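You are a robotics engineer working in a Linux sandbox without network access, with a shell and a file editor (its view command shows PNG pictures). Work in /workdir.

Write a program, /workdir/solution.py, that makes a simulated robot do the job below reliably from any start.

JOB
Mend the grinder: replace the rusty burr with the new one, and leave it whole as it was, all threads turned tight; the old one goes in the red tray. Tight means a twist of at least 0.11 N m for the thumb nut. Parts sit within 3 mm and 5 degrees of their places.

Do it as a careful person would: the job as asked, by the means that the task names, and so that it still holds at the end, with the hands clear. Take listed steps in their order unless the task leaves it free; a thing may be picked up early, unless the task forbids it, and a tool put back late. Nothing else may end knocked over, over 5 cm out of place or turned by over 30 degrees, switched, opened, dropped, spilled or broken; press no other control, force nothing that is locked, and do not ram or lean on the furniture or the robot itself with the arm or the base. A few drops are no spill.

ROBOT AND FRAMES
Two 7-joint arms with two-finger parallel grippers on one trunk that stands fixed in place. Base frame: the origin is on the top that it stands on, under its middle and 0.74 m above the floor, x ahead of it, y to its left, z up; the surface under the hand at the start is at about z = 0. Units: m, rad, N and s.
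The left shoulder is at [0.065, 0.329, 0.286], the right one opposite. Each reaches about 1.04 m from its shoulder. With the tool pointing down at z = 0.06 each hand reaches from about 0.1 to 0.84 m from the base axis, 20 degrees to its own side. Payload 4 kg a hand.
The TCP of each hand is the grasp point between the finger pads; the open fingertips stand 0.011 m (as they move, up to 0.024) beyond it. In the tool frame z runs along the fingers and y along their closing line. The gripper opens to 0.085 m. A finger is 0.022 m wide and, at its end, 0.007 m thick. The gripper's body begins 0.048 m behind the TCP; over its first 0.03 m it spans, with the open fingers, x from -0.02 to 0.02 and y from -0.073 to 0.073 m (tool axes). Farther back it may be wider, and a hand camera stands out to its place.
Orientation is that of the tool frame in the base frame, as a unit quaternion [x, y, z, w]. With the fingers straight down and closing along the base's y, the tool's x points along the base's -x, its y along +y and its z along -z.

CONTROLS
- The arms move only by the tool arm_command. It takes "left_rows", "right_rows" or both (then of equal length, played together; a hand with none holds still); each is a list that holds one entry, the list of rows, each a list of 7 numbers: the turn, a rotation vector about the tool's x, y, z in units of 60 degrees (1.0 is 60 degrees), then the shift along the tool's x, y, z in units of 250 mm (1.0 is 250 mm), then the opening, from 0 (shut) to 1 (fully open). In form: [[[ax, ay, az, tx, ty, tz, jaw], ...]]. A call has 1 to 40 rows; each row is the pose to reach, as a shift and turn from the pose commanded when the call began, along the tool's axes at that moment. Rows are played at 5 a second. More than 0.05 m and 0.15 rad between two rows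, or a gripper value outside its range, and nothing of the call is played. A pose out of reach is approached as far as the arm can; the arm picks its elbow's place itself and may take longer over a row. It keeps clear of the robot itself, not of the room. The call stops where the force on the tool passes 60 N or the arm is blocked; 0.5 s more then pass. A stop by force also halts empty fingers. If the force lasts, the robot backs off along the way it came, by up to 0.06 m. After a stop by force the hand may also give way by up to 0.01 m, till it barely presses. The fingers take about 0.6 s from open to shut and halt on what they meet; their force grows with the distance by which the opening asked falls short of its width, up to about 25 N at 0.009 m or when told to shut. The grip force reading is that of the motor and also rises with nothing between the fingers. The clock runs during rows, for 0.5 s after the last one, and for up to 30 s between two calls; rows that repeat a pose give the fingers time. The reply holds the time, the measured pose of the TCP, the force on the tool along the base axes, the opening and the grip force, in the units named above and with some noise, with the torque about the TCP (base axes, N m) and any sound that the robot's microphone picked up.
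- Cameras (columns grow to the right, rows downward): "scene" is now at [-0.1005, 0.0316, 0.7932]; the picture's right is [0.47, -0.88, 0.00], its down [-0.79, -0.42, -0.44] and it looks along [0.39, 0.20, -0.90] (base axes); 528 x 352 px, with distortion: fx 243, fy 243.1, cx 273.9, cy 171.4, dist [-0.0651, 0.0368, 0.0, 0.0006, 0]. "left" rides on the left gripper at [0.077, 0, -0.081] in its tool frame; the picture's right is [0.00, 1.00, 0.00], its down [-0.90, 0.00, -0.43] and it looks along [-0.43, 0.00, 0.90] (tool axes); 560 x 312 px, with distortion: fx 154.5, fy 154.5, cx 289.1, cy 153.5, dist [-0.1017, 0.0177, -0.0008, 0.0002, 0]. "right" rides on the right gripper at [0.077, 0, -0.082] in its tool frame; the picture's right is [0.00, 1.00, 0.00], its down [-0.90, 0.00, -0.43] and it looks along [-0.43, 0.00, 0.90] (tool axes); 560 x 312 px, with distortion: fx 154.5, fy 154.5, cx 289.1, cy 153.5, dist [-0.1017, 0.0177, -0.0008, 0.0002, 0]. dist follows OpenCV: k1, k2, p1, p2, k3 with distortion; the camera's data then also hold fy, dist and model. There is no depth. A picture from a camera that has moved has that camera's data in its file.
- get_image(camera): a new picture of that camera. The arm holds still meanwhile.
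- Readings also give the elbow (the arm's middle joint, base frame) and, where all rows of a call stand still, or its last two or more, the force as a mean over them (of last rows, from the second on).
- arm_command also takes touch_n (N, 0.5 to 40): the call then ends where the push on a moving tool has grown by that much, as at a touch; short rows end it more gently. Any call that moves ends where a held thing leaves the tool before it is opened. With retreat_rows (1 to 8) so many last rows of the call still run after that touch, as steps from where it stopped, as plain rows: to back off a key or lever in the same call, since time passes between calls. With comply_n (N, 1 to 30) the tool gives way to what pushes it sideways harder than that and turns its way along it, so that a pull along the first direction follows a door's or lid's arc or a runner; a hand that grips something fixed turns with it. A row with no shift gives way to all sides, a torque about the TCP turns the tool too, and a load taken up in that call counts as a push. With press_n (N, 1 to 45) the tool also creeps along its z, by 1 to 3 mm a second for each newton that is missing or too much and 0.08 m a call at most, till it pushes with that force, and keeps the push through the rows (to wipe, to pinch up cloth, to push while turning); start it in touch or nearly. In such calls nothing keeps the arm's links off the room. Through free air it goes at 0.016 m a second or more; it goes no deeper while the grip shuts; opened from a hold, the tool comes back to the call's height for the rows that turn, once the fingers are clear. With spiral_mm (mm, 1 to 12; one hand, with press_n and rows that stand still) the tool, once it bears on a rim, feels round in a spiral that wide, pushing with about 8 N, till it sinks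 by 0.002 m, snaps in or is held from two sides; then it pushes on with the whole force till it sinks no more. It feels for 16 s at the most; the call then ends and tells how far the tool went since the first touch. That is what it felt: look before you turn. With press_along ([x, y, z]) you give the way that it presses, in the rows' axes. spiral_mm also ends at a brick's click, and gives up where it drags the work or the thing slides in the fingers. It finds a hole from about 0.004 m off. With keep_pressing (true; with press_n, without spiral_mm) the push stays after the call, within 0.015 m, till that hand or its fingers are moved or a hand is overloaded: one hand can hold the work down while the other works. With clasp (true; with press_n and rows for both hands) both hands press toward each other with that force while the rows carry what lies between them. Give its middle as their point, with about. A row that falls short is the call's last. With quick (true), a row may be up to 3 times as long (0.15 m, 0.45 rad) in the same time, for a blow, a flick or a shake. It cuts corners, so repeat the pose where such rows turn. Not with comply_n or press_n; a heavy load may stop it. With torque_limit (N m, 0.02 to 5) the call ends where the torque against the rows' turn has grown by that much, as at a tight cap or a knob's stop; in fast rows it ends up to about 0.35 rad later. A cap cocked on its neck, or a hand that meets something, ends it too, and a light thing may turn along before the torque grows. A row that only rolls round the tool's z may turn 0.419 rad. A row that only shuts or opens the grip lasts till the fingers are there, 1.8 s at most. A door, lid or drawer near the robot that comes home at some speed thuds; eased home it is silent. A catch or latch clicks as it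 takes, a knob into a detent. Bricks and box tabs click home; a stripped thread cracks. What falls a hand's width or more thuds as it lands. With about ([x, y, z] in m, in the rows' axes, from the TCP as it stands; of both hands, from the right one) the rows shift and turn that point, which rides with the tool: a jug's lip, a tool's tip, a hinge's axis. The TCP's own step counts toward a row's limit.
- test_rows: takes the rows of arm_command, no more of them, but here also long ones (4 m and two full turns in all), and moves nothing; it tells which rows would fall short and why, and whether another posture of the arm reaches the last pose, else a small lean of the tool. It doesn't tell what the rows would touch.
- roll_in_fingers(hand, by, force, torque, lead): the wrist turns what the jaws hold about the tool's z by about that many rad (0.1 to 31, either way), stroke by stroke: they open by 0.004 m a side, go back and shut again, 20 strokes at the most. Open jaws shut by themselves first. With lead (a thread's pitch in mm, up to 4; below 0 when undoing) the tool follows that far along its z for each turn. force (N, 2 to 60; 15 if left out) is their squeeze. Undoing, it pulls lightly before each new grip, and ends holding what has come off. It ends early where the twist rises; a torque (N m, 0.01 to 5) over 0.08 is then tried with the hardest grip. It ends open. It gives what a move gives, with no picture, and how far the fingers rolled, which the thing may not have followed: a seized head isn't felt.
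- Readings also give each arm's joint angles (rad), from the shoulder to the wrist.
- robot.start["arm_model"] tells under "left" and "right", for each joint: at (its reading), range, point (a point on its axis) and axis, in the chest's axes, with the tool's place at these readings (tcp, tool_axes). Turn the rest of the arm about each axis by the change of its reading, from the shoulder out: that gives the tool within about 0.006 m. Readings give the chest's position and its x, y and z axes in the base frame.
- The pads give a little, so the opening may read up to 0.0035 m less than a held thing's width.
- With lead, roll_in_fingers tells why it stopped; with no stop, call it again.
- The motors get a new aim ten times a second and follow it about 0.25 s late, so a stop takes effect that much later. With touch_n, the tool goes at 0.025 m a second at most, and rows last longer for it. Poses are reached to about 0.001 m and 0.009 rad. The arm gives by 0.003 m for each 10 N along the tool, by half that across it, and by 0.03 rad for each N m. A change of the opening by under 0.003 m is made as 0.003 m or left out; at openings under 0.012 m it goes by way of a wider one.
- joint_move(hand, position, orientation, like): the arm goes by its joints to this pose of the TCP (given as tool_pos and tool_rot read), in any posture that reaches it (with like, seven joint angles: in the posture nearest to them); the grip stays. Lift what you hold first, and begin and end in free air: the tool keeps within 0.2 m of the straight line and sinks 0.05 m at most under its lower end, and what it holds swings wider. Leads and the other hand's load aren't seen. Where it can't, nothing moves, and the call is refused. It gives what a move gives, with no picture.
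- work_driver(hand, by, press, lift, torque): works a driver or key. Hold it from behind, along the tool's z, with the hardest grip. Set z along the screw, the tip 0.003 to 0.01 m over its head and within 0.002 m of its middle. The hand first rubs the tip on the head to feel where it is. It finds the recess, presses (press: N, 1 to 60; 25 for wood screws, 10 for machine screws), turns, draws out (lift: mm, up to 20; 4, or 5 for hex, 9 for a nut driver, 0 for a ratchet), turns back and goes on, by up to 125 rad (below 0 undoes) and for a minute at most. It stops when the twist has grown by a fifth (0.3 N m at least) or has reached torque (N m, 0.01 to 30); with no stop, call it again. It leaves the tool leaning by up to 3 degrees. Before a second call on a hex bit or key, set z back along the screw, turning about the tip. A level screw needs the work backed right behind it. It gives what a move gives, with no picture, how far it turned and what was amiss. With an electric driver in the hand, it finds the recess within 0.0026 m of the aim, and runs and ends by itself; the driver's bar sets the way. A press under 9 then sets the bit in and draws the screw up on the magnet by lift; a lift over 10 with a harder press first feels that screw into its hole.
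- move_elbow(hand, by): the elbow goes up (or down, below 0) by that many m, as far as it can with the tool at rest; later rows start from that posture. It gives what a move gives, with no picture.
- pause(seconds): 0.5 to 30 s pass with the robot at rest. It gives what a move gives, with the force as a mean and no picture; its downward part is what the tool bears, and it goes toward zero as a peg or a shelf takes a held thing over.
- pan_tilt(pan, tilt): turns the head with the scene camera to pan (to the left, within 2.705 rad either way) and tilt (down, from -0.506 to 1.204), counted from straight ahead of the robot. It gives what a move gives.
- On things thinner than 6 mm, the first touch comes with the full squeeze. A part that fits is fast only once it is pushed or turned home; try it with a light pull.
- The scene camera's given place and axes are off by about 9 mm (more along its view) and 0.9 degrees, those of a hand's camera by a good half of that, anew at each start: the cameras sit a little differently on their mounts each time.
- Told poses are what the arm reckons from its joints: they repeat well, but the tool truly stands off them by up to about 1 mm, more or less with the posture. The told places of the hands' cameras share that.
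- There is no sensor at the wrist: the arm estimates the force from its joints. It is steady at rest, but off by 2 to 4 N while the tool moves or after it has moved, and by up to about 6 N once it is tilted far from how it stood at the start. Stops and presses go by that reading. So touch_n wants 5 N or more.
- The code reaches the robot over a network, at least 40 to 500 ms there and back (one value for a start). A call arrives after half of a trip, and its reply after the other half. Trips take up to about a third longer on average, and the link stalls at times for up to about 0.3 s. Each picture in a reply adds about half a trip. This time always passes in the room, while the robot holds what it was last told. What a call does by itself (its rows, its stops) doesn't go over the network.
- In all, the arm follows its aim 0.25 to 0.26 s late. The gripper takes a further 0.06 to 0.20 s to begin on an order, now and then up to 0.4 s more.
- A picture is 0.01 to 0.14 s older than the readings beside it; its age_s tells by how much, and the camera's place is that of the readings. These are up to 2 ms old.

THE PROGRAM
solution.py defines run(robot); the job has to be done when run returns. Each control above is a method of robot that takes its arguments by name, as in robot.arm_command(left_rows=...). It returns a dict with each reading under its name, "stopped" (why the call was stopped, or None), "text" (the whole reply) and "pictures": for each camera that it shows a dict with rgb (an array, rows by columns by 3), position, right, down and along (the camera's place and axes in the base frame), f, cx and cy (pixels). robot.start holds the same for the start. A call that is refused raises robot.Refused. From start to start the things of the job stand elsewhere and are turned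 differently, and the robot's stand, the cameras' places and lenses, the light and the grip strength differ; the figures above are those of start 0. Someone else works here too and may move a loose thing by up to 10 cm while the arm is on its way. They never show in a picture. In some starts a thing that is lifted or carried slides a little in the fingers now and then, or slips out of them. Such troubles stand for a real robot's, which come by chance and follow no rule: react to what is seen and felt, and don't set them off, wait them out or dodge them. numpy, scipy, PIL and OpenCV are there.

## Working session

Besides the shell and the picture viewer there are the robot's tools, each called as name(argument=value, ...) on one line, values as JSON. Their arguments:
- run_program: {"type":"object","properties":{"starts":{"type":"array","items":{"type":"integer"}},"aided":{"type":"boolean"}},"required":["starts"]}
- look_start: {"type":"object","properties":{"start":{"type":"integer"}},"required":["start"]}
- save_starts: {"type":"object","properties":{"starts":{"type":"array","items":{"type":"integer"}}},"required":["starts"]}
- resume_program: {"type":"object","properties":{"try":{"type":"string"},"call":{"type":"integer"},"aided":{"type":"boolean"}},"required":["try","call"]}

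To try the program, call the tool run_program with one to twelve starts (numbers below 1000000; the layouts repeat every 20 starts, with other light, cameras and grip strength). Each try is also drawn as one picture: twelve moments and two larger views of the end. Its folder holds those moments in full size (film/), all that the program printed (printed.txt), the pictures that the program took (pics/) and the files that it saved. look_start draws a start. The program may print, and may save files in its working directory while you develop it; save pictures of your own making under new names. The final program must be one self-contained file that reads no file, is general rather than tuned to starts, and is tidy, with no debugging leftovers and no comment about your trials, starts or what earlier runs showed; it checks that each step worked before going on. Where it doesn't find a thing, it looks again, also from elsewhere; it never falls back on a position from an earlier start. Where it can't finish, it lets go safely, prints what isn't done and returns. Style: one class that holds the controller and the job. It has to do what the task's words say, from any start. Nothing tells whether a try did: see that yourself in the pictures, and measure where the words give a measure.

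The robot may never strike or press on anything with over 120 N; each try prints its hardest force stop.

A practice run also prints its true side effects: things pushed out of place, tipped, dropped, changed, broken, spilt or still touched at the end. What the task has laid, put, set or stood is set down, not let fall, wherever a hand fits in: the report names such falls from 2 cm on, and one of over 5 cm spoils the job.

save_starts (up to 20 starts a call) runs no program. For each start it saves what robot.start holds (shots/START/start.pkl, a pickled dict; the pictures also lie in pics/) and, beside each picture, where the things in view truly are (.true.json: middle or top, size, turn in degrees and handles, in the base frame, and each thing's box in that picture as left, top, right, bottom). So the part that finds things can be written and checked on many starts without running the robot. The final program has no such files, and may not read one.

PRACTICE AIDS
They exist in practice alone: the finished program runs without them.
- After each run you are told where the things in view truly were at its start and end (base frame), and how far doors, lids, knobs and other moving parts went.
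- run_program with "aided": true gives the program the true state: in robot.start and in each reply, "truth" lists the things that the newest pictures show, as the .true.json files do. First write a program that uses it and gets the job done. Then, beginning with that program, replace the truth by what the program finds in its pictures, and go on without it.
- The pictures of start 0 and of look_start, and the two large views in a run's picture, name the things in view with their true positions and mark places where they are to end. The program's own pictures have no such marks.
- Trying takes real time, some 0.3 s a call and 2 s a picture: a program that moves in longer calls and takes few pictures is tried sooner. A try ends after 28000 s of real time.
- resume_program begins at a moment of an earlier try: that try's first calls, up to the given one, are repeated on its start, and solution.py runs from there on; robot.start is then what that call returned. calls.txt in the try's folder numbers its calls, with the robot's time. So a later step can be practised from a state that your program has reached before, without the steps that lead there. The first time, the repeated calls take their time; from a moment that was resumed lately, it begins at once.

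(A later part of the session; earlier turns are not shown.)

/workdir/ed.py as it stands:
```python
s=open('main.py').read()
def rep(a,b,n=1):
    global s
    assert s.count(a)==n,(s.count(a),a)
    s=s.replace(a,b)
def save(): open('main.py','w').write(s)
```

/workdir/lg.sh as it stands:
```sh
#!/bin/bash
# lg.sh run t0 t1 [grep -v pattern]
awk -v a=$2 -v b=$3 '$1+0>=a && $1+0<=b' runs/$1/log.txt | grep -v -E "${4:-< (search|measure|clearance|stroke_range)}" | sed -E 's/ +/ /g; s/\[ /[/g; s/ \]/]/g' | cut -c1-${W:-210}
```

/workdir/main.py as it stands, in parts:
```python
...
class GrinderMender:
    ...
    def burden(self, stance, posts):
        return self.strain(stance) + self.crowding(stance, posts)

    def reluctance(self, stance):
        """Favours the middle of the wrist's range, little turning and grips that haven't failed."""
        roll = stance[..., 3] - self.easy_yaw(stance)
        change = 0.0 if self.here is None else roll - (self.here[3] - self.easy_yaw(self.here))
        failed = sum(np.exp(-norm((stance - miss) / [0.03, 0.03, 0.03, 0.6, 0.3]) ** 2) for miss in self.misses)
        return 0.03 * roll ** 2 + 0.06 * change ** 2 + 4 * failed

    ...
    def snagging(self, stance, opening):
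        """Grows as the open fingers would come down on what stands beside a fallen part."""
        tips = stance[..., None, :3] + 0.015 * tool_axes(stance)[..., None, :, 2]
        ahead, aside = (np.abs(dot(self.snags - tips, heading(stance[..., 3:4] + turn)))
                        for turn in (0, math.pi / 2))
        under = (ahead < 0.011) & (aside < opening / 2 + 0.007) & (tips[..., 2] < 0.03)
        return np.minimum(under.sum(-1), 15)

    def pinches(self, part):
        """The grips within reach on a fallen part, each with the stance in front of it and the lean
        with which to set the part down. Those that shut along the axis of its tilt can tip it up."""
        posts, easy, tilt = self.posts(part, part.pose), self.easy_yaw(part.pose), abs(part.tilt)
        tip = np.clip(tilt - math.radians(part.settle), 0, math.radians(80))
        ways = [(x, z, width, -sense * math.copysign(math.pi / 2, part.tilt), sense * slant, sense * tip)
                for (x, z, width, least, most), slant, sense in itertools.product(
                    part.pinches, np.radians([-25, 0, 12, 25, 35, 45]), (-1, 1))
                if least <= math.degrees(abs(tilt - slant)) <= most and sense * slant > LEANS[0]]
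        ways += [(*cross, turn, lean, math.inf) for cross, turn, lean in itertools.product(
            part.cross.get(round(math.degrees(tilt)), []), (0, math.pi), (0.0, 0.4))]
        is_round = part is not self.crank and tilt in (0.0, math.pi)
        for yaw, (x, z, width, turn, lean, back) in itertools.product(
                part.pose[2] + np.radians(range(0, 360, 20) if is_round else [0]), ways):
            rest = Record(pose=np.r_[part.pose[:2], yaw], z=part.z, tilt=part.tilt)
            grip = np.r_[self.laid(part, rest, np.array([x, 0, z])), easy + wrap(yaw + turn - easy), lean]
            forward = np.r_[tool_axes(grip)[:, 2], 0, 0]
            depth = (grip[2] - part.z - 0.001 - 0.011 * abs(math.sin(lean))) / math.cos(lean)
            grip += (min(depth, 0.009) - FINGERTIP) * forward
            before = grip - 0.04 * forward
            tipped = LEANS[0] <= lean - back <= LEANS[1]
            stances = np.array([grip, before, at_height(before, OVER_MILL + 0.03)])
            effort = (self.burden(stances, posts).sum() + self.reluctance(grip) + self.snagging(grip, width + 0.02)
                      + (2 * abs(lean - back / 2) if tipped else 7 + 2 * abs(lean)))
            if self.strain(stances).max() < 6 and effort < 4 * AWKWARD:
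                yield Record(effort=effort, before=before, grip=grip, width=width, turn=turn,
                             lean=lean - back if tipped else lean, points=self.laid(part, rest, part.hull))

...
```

run_program(starts=[52,53,54,55,56,57,58,59,60,61,62,63], aided=true)

```text
start 52: the program ran to its end; ended at 601 s after 314 calls; force stops 0; side effects: none; picture: runs/030_start52/film.png
truly, at the start (base frame, m): coffee grinder middle [0.372, -0.058, 0.079], turned -101.0 degrees; grounds drawer middle [0.352, -0.054, 0.031], turned -101.0 degrees; new burr middle [0.279, -0.377, 0.022], turned -28.0 degrees; mill hopper middle [0.372, -0.058, 0.097], turned -101.0 degrees; hopper cover middle [0.372, -0.058, 0.125], turned -101.0 degrees; mill crank middle [0.364, -0.1, 0.153], turned -101.0 degrees; thumb nut middle [0.372, -0.058, 0.157], turned -101.0 degrees; scrap tray top [0.228, 0.24, 0.004], turned -80.0 degrees; mill leaflet middle [0.588, -0.181, 0.133], turned -85.0 degrees; spares tray middle [0.279, -0.377, 0.006], turned -118.0 degrees; red tray middle [0.228, 0.24, 0.013], turned -80.0 degrees
truly, at the end (base frame, m): coffee grinder middle [0.372, -0.058, 0.079], turned -101.0 degrees; grounds drawer middle [0.352, -0.054, 0.031], turned -101.0 degrees; new burr middle [0.372, -0.058, 0.08], turned -12.0 degrees; mill hopper middle [0.371, -0.058, 0.097], turned -56.0 degrees; hopper cover middle [0.372, -0.058, 0.124], turned -158.0 degrees; mill crank middle [0.363, -0.099, 0.153], turned -102.0 degrees; thumb nut middle [0.372, -0.058, 0.157], turned -98.0 degrees; rusty burr middle [0.229, 0.241, 0.022], turned -70.0 degrees; scrap tray top [0.228, 0.24, 0.004], turned -80.0 degrees; mill leaflet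 middle [0.588, -0.181, 0.133], turned -85.0 degrees; red tray middle [0.228, 0.24, 0.013], turned -80.0 degrees; spares tray middle [0.279, -0.377, 0.006], turned -118.0 degrees
The grinder is mended.
 601.2 end; cpu 22 right

start 53: the program ran to its end; ended at 670 s after 337 calls; force stops 0; side effects: none; picture: runs/030_start53/film.png
truly, at the start (base frame, m): coffee grinder middle [0.252, -0.04, 0.079], turned -57.0 degrees; grounds drawer middle [0.235, -0.051, 0.031], turned -57.0 degrees; new burr middle [0.279, -0.286, 0.022], turned 23.0 degrees; mill hopper middle [0.252, -0.04, 0.097], turned -57.0 degrees; hopper cover middle [0.252, -0.04, 0.125], turned -57.0 degrees; mill crank middle [0.275, -0.076, 0.153], turned -57.0 degrees; thumb nut middle [0.252, -0.04, 0.157], turned -57.0 degrees; scrap tray top [0.289, 0.302, 0.004], turned -110.0 degrees; mill leaflet middle [0.5, 0.185, 0.133], turned -94.0 degrees; spares tray middle [0.279, -0.286, 0.006], turned -67.0 degrees; red tray middle [0.289, 0.302, 0.013], turned -110.0 degrees
truly, at the end (base frame, m): coffee grinder middle [0.252, -0.04, 0.079], turned -57.0 degrees; grounds drawer middle [0.235, -0.051, 0.031], turned -57.0 degrees; new burr middle [0.252, -0.041, 0.08], turned 32.0 degrees; hopper cover middle [0.252, -0.041, 0.124], turned -79.0 degrees; mill crank middle [0.275, -0.076, 0.153], turned -58.0 degrees; thumb nut middle [0.252, -0.04, 0.157], turned -29.0 degrees; rusty burr middle [0.289, 0.299, 0.022], turned -63.0 degrees; scrap tray top [0.29, 0.302, 0.004], turned -110.0 degrees; spares tray middle [0.279, -0.286, 0.006], turned -67.0 degrees; mill leaflet middle [0.5, 0.185, 0.133], turned -94.0 degrees
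The grinder is mended.
 669.8 end; cpu 24 right

start 54: the program ran to its end; ended at 696 s after 341 calls; force stops 0; side effects: none; picture: runs/030_start54/film.png
truly, at the start (base frame, m): coffee grinder middle [0.088, 0.143, 0.079], turned -101.0 degrees; grounds drawer middle [0.068, 0.147, 0.031], turned -101.0 degrees; new burr middle [0.276, -0.219, 0.022], turned 10.0 degrees; hopper cover middle [0.088, 0.143, 0.125], turned -101.0 degrees; mill crank middle [0.079, 0.101, 0.153], turned -101.0 degrees; thumb nut middle [0.088, 0.143, 0.157], turned -101.0 degrees; scrap tray top [0.308, 0.339, 0.004], turned -123.0 degrees; mill leaflet middle [0.537, -0.002, 0.133], turned -73.0 degrees; spares tray middle [0.276, -0.219, 0.006], turned -80.0 degrees; red tray middle [0.308, 0.339, 0.013], turned -123.0 degrees
truly, at the end (base frame, m): coffee grinder middle [0.088, 0.143, 0.079], turned -101.0 degrees; grounds drawer middle [0.068, 0.147, 0.031], turned -101.0 degrees; new burr middle [0.088, 0.144, 0.08], turned 35.0 degrees; mill hopper middle [0.088, 0.143, 0.097], turned -143.0 degrees; hopper cover middle [0.087, 0.144, 0.124], turned -32.0 degrees; mill crank middle [0.079, 0.102, 0.153], turned -103.0 degrees; thumb nut middle [0.088, 0.143, 0.157], turned -82.0 degrees; rusty burr middle [0.31, 0.34, 0.022], turned -142.0 degrees; scrap tray top [0.308, 0.339, 0.004], turned -123.0 degrees; red tray middle [0.308, 0.339, 0.013], turned -123.0 degrees
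The grinder is mended.
 695.7 end; cpu 22 right

start 55: the program ran to its end; ended at 695 s after 357 calls; force stops 0; side effects: none; picture: runs/030_start55/film.png
truly, at the start (base frame, m): coffee grinder middle [0.192, -0.001, 0.079], turned -138.0 degrees; grounds drawer middle [0.178, 0.014, 0.031], turned -138.0 degrees; new burr middle [0.24, -0.407, 0.022], turned 0.0 degrees; mill hopper middle [0.192, -0.001, 0.097], turned -138.0 degrees; hopper cover middle [0.192, -0.001, 0.125], turned -138.0 degrees; mill crank middle [0.16, -0.03, 0.153], turned -138.0 degrees; thumb nut middle [0.192, -0.001, 0.157], turned -138.0 degrees; scrap tray top [0.231, 0.245, 0.004], turned -119.0 degrees; mill leaflet middle [0.47, -0.219, 0.133], turned -98.0 degrees
truly, at the end (base frame, m): coffee grinder middle [0.192, -0.001, 0.079], turned -138.0 degrees; grounds drawer middle [0.178, 0.014, 0.031], turned -138.0 degrees; mill hopper middle [0.191, 0.0, 0.097], turned -149.0 degrees; hopper cover middle [0.192, -0.001, 0.124], turned -149.0 degrees; mill crank middle [0.16, -0.029, 0.153], turned -138.0 degrees; thumb nut middle [0.192, -0.001, 0.157], turned -165.0 degrees; rusty burr middle [0.231, 0.246, 0.022], turned 51.0 degrees; scrap tray top [0.231, 0.245, 0.004], turned -119.0 degrees; red tray middle [0.231, 0.245, 0.013], turned -119.0 degrees; mill leaflet middle [0.47, -0.219, 0.133], turned -98.0 degrees
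the ring burr has left the fingers; looking for it
the ring burr has left the fingers; looking for it
The grinder is mended.
 694.7 end; cpu 23 left

start 56: the program ran to its end; ended at 1030 s after 448 calls; force stops 0; side effects: none; picture: runs/030_start56/film.png
truly, at the start (base frame, m): coffee grinder middle [0.266, 0.324, 0.079], turned -143.0 degrees; grounds drawer middle [0.254, 0.341, 0.031], turned -143.0 degrees; new burr middle [0.292, 0.023, 0.022], turned -17.0 degrees; mill hopper middle [0.266, 0.324, 0.097], turned -143.0 degrees; hopper cover middle [0.266, 0.324, 0.125], turned -143.0 degrees; mill crank middle [0.232, 0.299, 0.153], turned -143.0 degrees; thumb nut middle [0.266, 0.324, 0.157], turned -143.0 degrees; scrap tray top [0.195, 0.587, 0.004], turned -114.0 degrees; spares tray middle [0.292, 0.023, 0.006], turned -107.0 degrees; mill leaflet middle [0.575, 0.207, 0.133], turned -93.0 degrees
truly, at the end (base frame, m): coffee grinder middle [0.267, 0.326, 0.079], turned -143.0 degrees; grounds drawer middle [0.254, 0.342, 0.031], turned -143.0 degrees; mill hopper middle [0.267, 0.326, 0.097], turned -128.0 degrees; hopper cover middle [0.267, 0.326, 0.124], turned -165.0 degrees; mill crank middle [0.233, 0.301, 0.153], turned -144.0 degrees; thumb nut middle [0.267, 0.326, 0.157], turned 46.0 degrees; rusty burr middle [0.198, 0.585, 0.022], turned -75.0 degrees; mill leaflet middle [0.575, 0.207, 0.133], turned -93.0 degrees; red tray middle [0.195, 0.587, 0.013], turned -114.0 degrees; spares tray middle [0.292, 0.023, 0.006], turned -107.0 degrees
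The grinder is mended.
1029.5 end; cpu 23 left

start 57: the program ran to its end; ended at 619 s after 325 calls; force stops 0; side effects: none; picture: runs/030_start57/film.png
truly, at the start (base frame, m): coffee grinder middle [0.48, 0.006, 0.079], turned -32.0 degrees; grounds drawer middle [0.469, -0.012, 0.031], turned -32.0 degrees; new burr middle [0.692, -0.103, 0.022], turned 103.0 degrees; mill hopper middle [0.48, 0.006, 0.097], turned -32.0 degrees; hopper cover middle [0.48, 0.006, 0.125], turned -32.0 degrees; mill crank middle [0.516, -0.017, 0.153], turned -32.0 degrees; thumb nut middle [0.48, 0.006, 0.157], turned -32.0 degrees; scrap tray top [0.143, -0.116, 0.004], turned -16.0 degrees; mill leaflet middle [0.523, 0.264, 0.133], turned 0.0 degrees; red tray middle [0.143, -0.116, 0.013], turned -16.0 degrees; spares tray middle [0.692, -0.103, 0.006], turned 13.0 degrees
truly, at the end (base frame, m): coffee grinder middle [0.48, 0.006, 0.079], turned -32.0 degrees; grounds drawer middle [0.469, -0.011, 0.031], turned -32.0 degrees; mill hopper middle [0.48, 0.006, 0.097], turned -90.0 degrees; hopper cover middle [0.48, 0.006, 0.124], turned -88.0 degrees; mill crank middle [0.515, -0.017, 0.153], turned -33.0 degrees; thumb nut middle [0.48, 0.006, 0.157], turned -87.0 degrees; rusty burr middle [0.145, -0.114, 0.022], turned 148.0 degrees; scrap tray top [0.143, -0.116, 0.004], turned -16.0 degrees; mill leaflet middle [0.523, 0.264, 0.133], turned 0.0 degrees; spares tray middle [0.692, -0.103, 0.006], turned 13.0 degrees
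The grinder is mended.
 619.3 end; cpu 24 right

start 58: the program ran to its end; ended at 690 s after 345 calls; force stops 0; side effects: none; picture: runs/030_start58/film.png
truly, at the start (base frame, m): coffee grinder middle [0.367, -0.07, 0.079], turned -144.0 degrees; grounds drawer middle [0.355, -0.053, 0.031], turned -144.0 degrees; new burr middle [0.272, -0.293, 0.022], turned 7.0 degrees; mill hopper middle [0.367, -0.07, 0.097], turned -144.0 degrees; hopper cover middle [0.367, -0.069, 0.125], turned -144.0 degrees; mill crank middle [0.332, -0.094, 0.153], turned -144.0 degrees; thumb nut middle [0.367, -0.07, 0.157], turned -144.0 degrees; scrap tray top [0.228, 0.299, 0.004], turned -123.0 degrees; mill leaflet middle [0.652, -0.025, 0.133], turned -85.0 degrees; spares tray middle [0.272, -0.293, 0.006], turned -83.0 degrees; red tray middle [0.228, 0.299, 0.013], turned -123.0 degrees
truly, at the end (base frame, m): coffee grinder middle [0.367, -0.069, 0.079], turned -144.0 degrees; grounds drawer middle [0.355, -0.052, 0.031], turned -144.0 degrees; new burr middle [0.367, -0.068, 0.08], turned 3.0 degrees; mill hopper middle [0.367, -0.069, 0.097], turned -146.0 degrees; hopper cover middle [0.366, -0.069, 0.124], turned -132.0 degrees; mill crank middle [0.332, -0.093, 0.153], turned -145.0 degrees; thumb nut middle [0.367, -0.069, 0.157], turned 56.0 degrees; rusty burr middle [0.23, 0.298, 0.022], turned -121.0 degrees; scrap tray top [0.228, 0.299, 0.004], turned -123.0 degrees; mill leaflet middle [0.652, -0.025, 0.133], turned -85.0 degrees; spares tray middle [0.272, -0.293, 0.006], turned -83.0 degrees
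The grinder is mended.
 690.1 end; cpu 32 right

start 59: the program ran to its end; ended at 708 s after 366 calls; force stops 0; side effects: none; picture: runs/030_start59/film.png
truly, at the start (base frame, m): coffee grinder middle [0.445, 0.155, 0.079], turned -149.0 degrees; grounds drawer middle [0.435, 0.172, 0.031], turned -149.0 degrees; new burr middle [0.145, -0.006, 0.022], turned -105.0 degrees; mill hopper middle [0.445, 0.155, 0.097], turned -149.0 degrees; hopper cover middle [0.445, 0.155, 0.125], turned -149.0 degrees; mill crank middle [0.409, 0.133, 0.153], turned -149.0 degrees; thumb nut middle [0.445, 0.155, 0.157], turned -149.0 degrees; scrap tray top [0.685, 0.061, 0.004], turned -151.0 degrees; mill leaflet middle [0.516, -0.272, 0.133], turned -169.0 degrees
truly, at the end (base frame, m): coffee grinder middle [0.445, 0.155, 0.079], turned -149.0 degrees; grounds drawer middle [0.435, 0.172, 0.031], turned -149.0 degrees; mill hopper middle [0.446, 0.155, 0.097], turned -79.0 degrees; hopper cover middle [0.445, 0.155, 0.124], turned -139.0 degrees; mill crank middle [0.409, 0.133, 0.153], turned -150.0 degrees; thumb nut middle [0.445, 0.155, 0.157], turned -36.0 degrees; rusty burr middle [0.683, 0.058, 0.022], turned -159.0 degrees; scrap tray top [0.685, 0.061, 0.004], turned -151.0 degrees; red tray middle [0.685, 0.061, 0.013], turned -151.0 degrees
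The grinder is mended.
 707.9 end; cpu 25 left

start 60: the program ran to its end; ended at 687 s after 326 calls; force stops 0; side effects: none; picture: runs/030_start60/film.png
truly, at the start (base frame, m): coffee grinder middle [0.252, 0.264, 0.079], turned -124.0 degrees; grounds drawer middle [0.235, 0.276, 0.031], turned -124.0 degrees; new burr middle [0.223, -0.188, 0.022], turned 2.0 degrees; mill hopper middle [0.252, 0.264, 0.097], turned -124.0 degrees; hopper cover middle [0.252, 0.264, 0.125], turned -124.0 degrees; mill crank middle [0.228, 0.229, 0.153], turned -124.0 degrees; thumb nut middle [0.252, 0.264, 0.157], turned -124.0 degrees; scrap tray top [0.259, 0.473, 0.004], turned -109.0 degrees; mill leaflet middle [0.526, 0.274, 0.133], turned -71.0 degrees; red tray middle [0.259, 0.473, 0.013], turned -109.0 degrees; spares tray middle [0.223, -0.188, 0.006], turned -88.0 degrees
truly, at the end (base frame, m): coffee grinder middle [0.252, 0.263, 0.079], turned -124.0 degrees; grounds drawer middle [0.235, 0.274, 0.031], turned -124.0 degrees; new burr middle [0.252, 0.263, 0.08], turned 107.0 degrees; mill hopper middle [0.253, 0.263, 0.097], turned -122.0 degrees; hopper cover middle [0.252, 0.263, 0.124], turned -79.0 degrees; mill crank middle [0.228, 0.228, 0.153], turned -125.0 degrees; thumb nut middle [0.252, 0.263, 0.157], turned -33.0 degrees; rusty burr middle [0.26, 0.473, 0.022], turned -169.0 degrees; scrap tray top [0.259, 0.473, 0.004], turned -109.0 degrees; mill leaflet middle [0.526, 0.274, 0.133], turned -71.0 degrees; red tray middle [0.259, 0.473, 0.013], turned -109.0 degrees
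The grinder is mended.
 686.6 end; cpu 22 right

start 61: the program ran to its end; ended at 697 s after 341 calls; force stops 0; side effects: none; picture: runs/030_start61/film.png
truly, at the start (base frame, m): coffee grinder middle [0.555, 0.092, 0.079], turned -160.0 degrees; grounds drawer middle [0.548, 0.111, 0.031], turned -160.0 degrees; new burr middle [0.225, 0.065, 0.022], turned -58.0 degrees; mill hopper middle [0.555, 0.092, 0.097], turned -160.0 degrees; hopper cover middle [0.555, 0.092, 0.125], turned -160.0 degrees; mill crank middle [0.515, 0.078, 0.153], turned -160.0 degrees; thumb nut middle [0.555, 0.092, 0.157], turned -160.0 degrees; scrap tray top [0.806, 0.065, 0.004], turned -153.0 degrees; mill leaflet middle [0.565, -0.265, 0.133], turned -162.0 degrees; spares tray middle [0.225, 0.065, 0.006], turned -148.0 degrees
truly, at the end (base frame, m): coffee grinder middle [0.555, 0.092, 0.079], turned -160.0 degrees; grounds drawer middle [0.548, 0.112, 0.031], turned -160.0 degrees; mill hopper middle [0.555, 0.092, 0.097], turned 122.0 degrees; hopper cover middle [0.555, 0.093, 0.124], turned 166.0 degrees; mill crank middle [0.515, 0.079, 0.153], turned -161.0 degrees; thumb nut middle [0.555, 0.092, 0.157], turned 51.0 degrees; rusty burr middle [0.806, 0.067, 0.022], turned -108.0 degrees; scrap tray top [0.806, 0.065, 0.004], turned -153.0 degrees; red tray middle [0.806, 0.065, 0.013], turned -153.0 degrees; mill leaflet middle [0.565, -0.265, 0.133], turned -162.0 degrees; spares tray middle [0.225, 0.065, 0.006], turned -148.0 degrees
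The grinder is mended.
 696.5 end; cpu 22 left

start 62: the program ran to its end; ended at 665 s after 330 calls; force stops 0; side effects: none; picture: runs/030_start62/film.png
truly, at the start (base frame, m): coffee grinder middle [0.249, -0.029, 0.079], turned -113.0 degrees; grounds drawer middle [0.23, -0.021, 0.031], turned -113.0 degrees; new burr middle [0.325, -0.266, 0.022], turned -6.0 degrees; mill hopper middle [0.249, -0.029, 0.097], turned -113.0 degrees; hopper cover middle [0.249, -0.029, 0.125], turned -113.0 degrees; mill crank middle [0.232, -0.068, 0.153], turned -113.0 degrees; thumb nut middle [0.249, -0.029, 0.157], turned -113.0 degrees; scrap tray top [0.33, 0.306, 0.004], turned -112.0 degrees; spares tray middle [0.325, -0.266, 0.006], turned -96.0 degrees; mill leaflet middle [0.581, 0.087, 0.133], turned -91.0 degrees; red tray middle [0.33, 0.306, 0.013], turned -112.0 degrees
truly, at the end (base frame, m): coffee grinder middle [0.249, -0.029, 0.079], turned -113.0 degrees; grounds drawer middle [0.23, -0.021, 0.031], turned -113.0 degrees; new burr middle [0.249, -0.029, 0.08], turned 39.0 degrees; hopper cover middle [0.249, -0.029, 0.124], turned -124.0 degrees; mill crank middle [0.232, -0.068, 0.153], turned -113.0 degrees; thumb nut middle [0.249, -0.029, 0.157], turned -70.0 degrees; rusty burr middle [0.33, 0.305, 0.022], turned -92.0 degrees; scrap tray top [0.33, 0.306, 0.004], turned -112.0 degrees; spares tray middle [0.325, -0.266, 0.006], turned -96.0 degrees; mill leaflet middle [0.581, 0.087, 0.133], turned -91.0 degrees
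The grinder is mended.
 664.7 end; cpu 22 right

start 63: the program ran to its end; ended at 641 s after 330 calls; force stops 0; side effects: none; picture: runs/030_start63/film.png
truly, at the start (base frame, m): coffee grinder middle [0.439, 0.01, 0.079], turned 40.0 degrees; grounds drawer middle [0.452, -0.005, 0.031], turned 40.0 degrees; new burr middle [0.755, -0.105, 0.022], turned 116.0 degrees; mill hopper middle [0.439, 0.01, 0.097], turned 40.0 degrees; hopper cover middle [0.439, 0.01, 0.125], turned 40.0 degrees; mill crank middle [0.472, 0.037, 0.153], turned 40.0 degrees; thumb nut middle [0.439, 0.01, 0.157], turned 40.0 degrees; scrap tray top [0.15, 0.006, 0.004], turned -17.0 degrees; mill leaflet middle [0.471, 0.292, 0.133], turned -11.0 degrees
truly, at the end (base frame, m): coffee grinder middle [0.439, 0.01, 0.079], turned 40.0 degrees; new burr middle [0.438, 0.01, 0.08], turned 139.0 degrees; mill hopper middle [0.439, 0.009, 0.097], turned 53.0 degrees; hopper cover middle [0.439, 0.01, 0.124], turned 7.0 degrees; mill crank middle [0.472, 0.036, 0.153], turned 38.0 degrees; thumb nut middle [0.439, 0.01, 0.157], turned 58.0 degrees; rusty burr middle [0.148, 0.007, 0.022], turned -164.0 degrees; scrap tray top [0.15, 0.006, 0.004], turned -17.0 degrees; mill leaflet middle [0.471, 0.292, 0.133], turned -11.0 degrees; red tray middle [0.15, 0.006, 0.013], turned -17.0 degrees; spares tray middle [0.755, -0.105, 0.006], turned 26.0 degrees
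The grinder is mended.
 640.6 end; cpu 22 right
```

```bash
cd /workdir; grep -E "> shift|> unscrew|> screw_on|> tighten|> hunt|> recover|< screw_on|< put_on|feel_for" runs/030_start56/log.txt | cut -c1-100; echo; for s in 52 53 54 55 56 57 58 59 60 61 62 63; do echo -n "$s: swings $(grep -c '> swing_to' runs/030_start$s/log.txt) seizeF $(grep -c '< seize False' runs/030_start$s/log.txt) feel $(grep -c feel_for runs/030_start$s/log.txt) hunts $(grep -c '> hunt' runs/030_start$s/log.txt) putF $(grep -c '< put_on False' runs/030_start$s/log.txt); "; done
```

```text
  49.2 > shift (thumb nut, lay_aside) 
  68.8 > unscrew () 
 328.2 > shift (crank, lay_aside) 
 358.0 > shift (cover, lay_aside) 
 388.2 > shift (hopper, lay_aside) 
 423.6 > shift (ring burr, lay_aside) 
 457.2 > shift (rusty burr, scrap) 
 499.8 > shift (new burr, build_in) 
 528.1   < put_on True
 532.9 > shift (ring burr, build_in) 
 561.1   < put_on True
 565.5 > shift (hopper, build_in) 
 592.9   < put_on True
 597.3 > shift (cover, build_in) 
 625.4   < put_on True
 630.3 > shift (crank, build_in) 
 659.9   < put_on True
 664.2 > shift (thumb nut, screw_on) 
 677.0 > screw_on (thumb nut) 
 691.3   < put_on True
 976.2 > tighten () 
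1026.4   < screw_on True

52: swings 1 seizeF 0 feel 0 hunts 0 putF 0; 53: swings 4 seizeF 1 feel 0 hunts 1 putF 0; 54: swings 1 seizeF 1 feel 0 hunts 1 putF 0; 55: swings 10 seizeF 0 feel 0 hunts 0 putF 0; 56: swings 24 seizeF 0 feel 0 hunts 0 putF 0; 57: swings 2 seizeF 0 feel 1 hunts 0 putF 0; 58: swings 1 seizeF 1 feel 0 hunts 1 putF 0; 59: swings 7 seizeF 1 feel 0 hunts 1 putF 0; 60: swings 3 seizeF 0 feel 0 hunts 0 putF 0; 61: swings 2 seizeF 1 feel 0 hunts 1 putF 0; 62: swings 4 seizeF 0 feel 0 hunts 0 putF 0; 63: swings 3 seizeF 1 feel 0 hunts 1 putF 0; 
```

```bash
cd /workdir; grep -n -E "> recover|shows_on_mill|HUNT" runs/030_start55/log.txt | cut -c1-160
```

```text
315: 279.7 > recover (ring burr) 
324: 283.4   < shows_on_mill True
344: 297.4 > recover (ring burr) 
353: 301.3   < shows_on_mill True
502: 405.3   < shows_on_mill True
550: 433.4   < shows_on_mill True
598: 463.1   < shows_on_mill True
644: 488.1   < shows_on_mill True
690: 513.1   < shows_on_mill True
```

```bash
cd /workdir; for s in 53 54 58 59 61 63; do n=$(grep -n '< seize False' runs/030_start$s/log.txt | cut -d: -f1); echo "== $s"; sed -n "$((n-10)),$((n+16))p" runs/030_start$s/log.txt | grep -E "PART|seize|lower|HUNT|gap 0.00" | sed -E 's/ +/ /g' | cut -c1-170; done; W=150 ./lg.sh 030_start56 68 130
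```

```text
== 53
 356.8 PART ring burr 6.266638292181547 [0.079 0.1498 6.2666] err mm [ 0. -0.2] tilt 0 deg -10.9
 358.4 > seize (ring burr, [0.083 0.1497 0.052 6.2666 0.5236], [0.083 0.1497 0.037 6.2666 0.5236]) 
 361.5 < lower -0.0001
 362.8 < lower 0.0001
 364.2 @ [0.0836 0.1499 0.0372 6.2666 0.5236] ok F [-0.3 -1. -1.5] gap 0.0000 q [ 0.88 0.97 -0.57 1.61 -0.05 0.81 1.9 ] 
 365.7 < seize False
 373.2 HUNT ring burr [0.043 0.203 0. ] 0.0 tilt 0 true ([0.043, 0.203, 0.012], 0)
== 54
 407.3 PART hopper 4.541622040850784 [ 0.3202 -0.0705 3.9416] err mm [ 0.2 -0.5] tilt 0 deg -16.2
 409.0 > seize (hopper, [ 0.3628 -0.0779 0.0765 4.5416 0. ], [ 0.3628 -0.0779 0.0615 4.5416 0. ]) 
 412.0 < lower 0.0004
 413.3 < lower -0.0002
 414.4 @ [ 0.3629 -0.0775 0.0613 4.5416 0. ] ok F [ 0.2 -0.4 -0.1] gap 0.0000 q [ 0.65 0.58 -0.06 2.01 0.08 0.56 0.64] 
 415.6 < seize False
 423.2 HUNT hopper [ 0.237 -0.091 0. ] 0.0 tilt 0 true ([0.236, -0.09, 0.023], 0)
== 58
 461.4 PART crank 3.929691756229746 [0.2498 0.0995 3.9297] err mm [-0.2 0.4] tilt 0 deg 0.2
 463.7 > seize (crank, [0.2498 0.0995 0.041 3.9297 0. ], [0.2498 0.0995 0.026 3.9297 0. ]) 
 467.8 < lower 0.0153
 467.8 < seize False
 480.6 HUNT crank [0.292 0.163 3.875] 0.0 tilt 0 true ([0.261, 0.133, 0.017], 0)
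== 59
 374.3 PART ring burr 1.2251147423779558 [ 0.2795 -0.1102 3.2251] err mm [-0.5 -0.2] tilt 0 deg -10.2
 375.7 > seize (ring burr, [ 0.2809 -0.1064 0.052 1.2251 0.5236], [ 0.2809 -0.1064 0.037 1.2251 0.5236]) 
 378.7 < lower 0.0001
 380.0 < lower 0.0008
 381.4 @ [ 0.2808 -0.107 0.0375 1.2251 0.5236] ok F [ 0.5 -0.1 1.5] gap 0.0000 q [ 0.73 0.74 -0.12 2.02 -1.26 0.4 2.29] 
 382.9 < seize False
 391.1 HUNT ring burr [ 0.225 -0.158 0. ] 0.0 tilt 0 true ([0.225, -0.157, 0.012], 0)
== 61
 409.8 PART hopper 2.4747422962395462 [0.3794 0.1702 1.8747] err mm [-0.6 0.2] tilt 0 deg -33.6
 412.0 > seize (hopper, [0.3527 0.1363 0.0765 2.4747 0. ], [0.3527 0.1363 0.0615 2.4747 0. ]) 
 415.1 < lower 0.0007
 416.4 < lower -0.0003
 417.6 @ [0.3526 0.1365 0.0614 2.4747 0. ] ok F [ 0.5 -1.6 0.1] gap 0.0000 q [ 0.53 0.52 -0.06 2.14 0.07 0.48 0.02] 
 418.9 < seize False
 425.9 HUNT hopper [0.344 0.249 0. ] 0.0 tilt 0 true ([0.344, 0.249, 0.023], 0)
== 63
 392.7 PART cover 2.927363129581788 [ 0.6189 -0.2305 2.9274] err mm [-0.1 -0.5] tilt 0 deg -177.3
 394.1 > seize (cover, [ 0.6189 -0.2305 0.051 2.9274 0. ], [ 0.6189 -0.2305 0.036 2.9274 0. ]) 
 397.1 < lower -0.0001
 398.4 < lower 0.0001
 399.6 @ [ 0.6189 -0.2303 0.0362 2.9274 0. ] ok F [-1.7 -2.2 1.6] gap 0.0000 q [ 0.42 0.93 0.46 1.39 -0.46 0.93 -0.06] 
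 400.8 < seize False
 406.4 HUNT cover [ 0.717 -0.246 0. ] 0.0 tilt 0 true ([0.717, -0.246, 0.012], 0)
 68.8 @ [0.2658 0.3252 0.1758 4.2919 0.] ok F [0.5 -0.6 0.9] gap 0.0269 q [0.55 -0.07 0.51 2.41 0.05 0.79 -1.24] 
 68.8 < seize True
 68.8 < take_upright True
 68.8 > unscrew () 
 70.7 @ [0.2653 0.3252 0.1759 5.0931 0.] ok F [0.3 0.2 3.] gap 0.0269 q [0.47 -0.06 0.44 2.41 0.04 0.79 -2.02] 
 72.0 @ [0.2647 0.3249 0.1748 5.0931 0.] ok F [-0.6 1. -1.2] gap 0.0378 q [0.48 -0.06 0.43 2.41 0.04 0.79 -2.03] 
 76.6 @ [0.265 0.3247 0.1753 1.0931 0.] ok F [-2.9 1.3 -0.8] gap 0.0378 q [1.95 -0.86 1.12 2.42 0.78 1.29 0.77] 
 78.0 @ [0.2653 0.3245 0.1754 1.0931 0.] ok F [-0.6 -0.7 -1.1] gap 0.0265 q [1.95 -0.85 1.12 2.42 0.78 1.29 0.76] 
 78.0 unpoised at 0 of 17 [0.2653 0.3245 0.1754 1.3284 0.] 1.5
 79.2 @ [0.2654 0.3243 0.1754 1.3284 0.] ok F [1.2 -0.7 -1.] gap 0.0265 q [1.9 -0.79 1.15 2.42 0.75 1.22 0.61] 
 80.5 @ [0.2648 0.3251 0.1754 1.3284 0.] ok F [-2.2 0.6 -0.6] gap 0.0382 q [1.91 -0.78 1.15 2.42 0.75 1.23 0.61] 
 80.5 unpoised at 0 of 14 [0.2648 0.3251 0.1754 1.4542 0.] 1.5
 80.5 > swing_to ([0.2653 0.3244 0.1752 3.0888 0.]) 
 81.9 @ [0.2646 0.3255 0.2545 1.3284 0.] ok F [-0.7 0.9 -4.] gap 0.0382 q [1.8 -0.77 0.92 2.22 0.58 1.47 0.7] 
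 87.5 < joint_move True
 87.5 @ [0.2651 0.3244 0.2551 3.0888 0.] ok F [-1.9 1. -0.2] gap 0.0382 q [0.06 -0.19 0.04 2.2 0. 1.13 0.03] 
 88.6 @ [0.2655 0.3243 0.2174 3.0888 0.] ok F [-3.8 -0.6 1.] gap 0.0382 q [0.06 -0.13 0.04 2.3 0. 0.98 0.02] 
 91.2 @ [0.2654 0.3242 0.1748 3.0888 0.] ok F [0. 0.7 0.4] gap 0.0382 q [0.06 -0.04 0.04 2.4 0. 0.79 0.03] 
 91.2 < lower -0.0004
 94.4 @ [0.266 0.3245 0.175 1.0931 0.] ok F [-1.7 1.6 -1.1] gap 0.0382 q [0.14 -0.04 0.12 2.4 0. 0.79 2.03] 
 95.7 @ [0.2657 0.3246 0.175 1.0931 0.] ok F [-3. 2.7 -0.2] gap 0.0269 q [0.14 -0.04 0.12 2.4 0. 0.79 2.02] 
 100.5 @ [0.2659 0.3243 0.1758 5.0931 0.] ok F [-3.4 -0.9 4.2] gap 0.0269 q [-1.75 -0.48 -1.26 2.37 -0.55 1.01 -1.12] 
 102.2 @ [0.2659 0.3243 0.1758 5.0931 0.] ok F [-2.1 -0.1 -1.] gap 0.0378 q [-1.76 -0.48 -1.26 2.37 -0.55 1.01 -1.11] 
 102.2 unpoised at 0 of 15 [0.2659 0.3243 0.1758 4.9595 0.] 1.5
 102.2 > swing_to ([0.2658 0.3245 0.1758 3.0892 0.]) 
 103.5 @ [0.2653 0.3241 0.2548 5.0931 0.] ok F [-3.5 0.6 -1.9] gap 0.0378 q [-1.54 -0.52 -0.95 2.18 -0.43 1.31 -1.18] 
 108.6 < joint_move True
 108.6 @ [0.2657 0.3243 0.2551 3.0892 0.] ok F [-2.2 1.6 -1.3] gap 0.0378 q [0.01 -0.18 -0. 2.2 -0. 1.13 0.04] 
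 109.7 @ [0.2657 0.325 0.2166 3.0892 0.] ok F [-1.6 0.6 0.7] gap 0.0378 q [0.01 -0.13 -0. 2.3 -0. 0.98 0.04] 
 112.3 @ [0.2657 0.3238 0.1763 3.0892 0.] ok F [-2.2 1.5 1.5] gap 0.0378 q [0.01 -0.04 -0. 2.39 -0. 0.8 0.04] 
 112.3 < lower 0.0005
 115.4 @ [0.266 0.3236 0.1765 1.0931 0.] ok F [-2.2 1. 0.5] gap 0.0378 q [0.09 -0.04 0.08 2.39 -0. 0.79 2.03] 
 116.6 @ [0.266 0.3253 0.1754 1.0931 0.] ok F [-1.8 -0.6 -0.2] gap 0.0378 q [0.09 -0.04 0.08 2.4 -0. 0.79 2.04] 
 118.2 @ [0.2659 0.3252 0.1755 1.0931 0.] ok F [-2.2 0. 0.3] gap 0.0265 q [0.09 -0.04 0.08 2.4 0. 0.79 2.04] 
 123.0 @ [0.2661 0.3244 0.1761 5.0931 0.] ok F [-0.6 -1. 0.] gap 0.0261 q [-1.75 -0.48 -1.25 2.37 -0.56 1.01 -1.1] 
 124.5 @ [0.2652 0.3249 0.1762 5.0931 0.] ok F [-1.5 1.2 -1.2] gap 0.0382 q [-1.76 -0.49 -1.26 2.37 -0.55 1.02 -1.1] 
 124.5 unpoised at 0 of 15 [0.2653 0.3249 0.1762 4.9596 0.] 1.5
 124.5 > swing_to ([0.266 0.3248 0.1764 3.0909 0.]) 
 125.8 @ [0.2654 0.3245 0.255 5.0931 0.] ok F [-0.8 0.7 -3.] gap 0.0382 q [-1.55 -0.54 -0.94 2.18 -0.44 1.32 -1.15] 
```

```bash
cd /workdir; cat > ed9.py <<'E'
from ed import *
rep('''            effort = (self.burden(stances, posts).sum() + self.reluctance(grip) + self.snagging(grip, width + 0.02)
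                      + (2 * abs(lean - back / 2) if tipped else 7 + 2 * abs(lean)))
''','''            effort = (self.burden(stances, posts).sum() + self.reluctance(grip)
                      + self.snagging(grip, width + 0.02)
                      + (2 * abs(lean - back / 2) if tipped else 7 + 2 * abs(lean)))
''')
save()
E
python3 ed9.py; cp main.py main_v7.py; cp main.py solution.py; python3 -c "import solution"; grep -n "truth\|open(\|print(" solution.py
```

```text
1510:                print(f"{loss}; looking for it")
1565:            print("The grinder is mended.")
1567:            print(f"Stopped: {trouble}. Not done: {'; '.join(step[0] for step in steps)}.")
```

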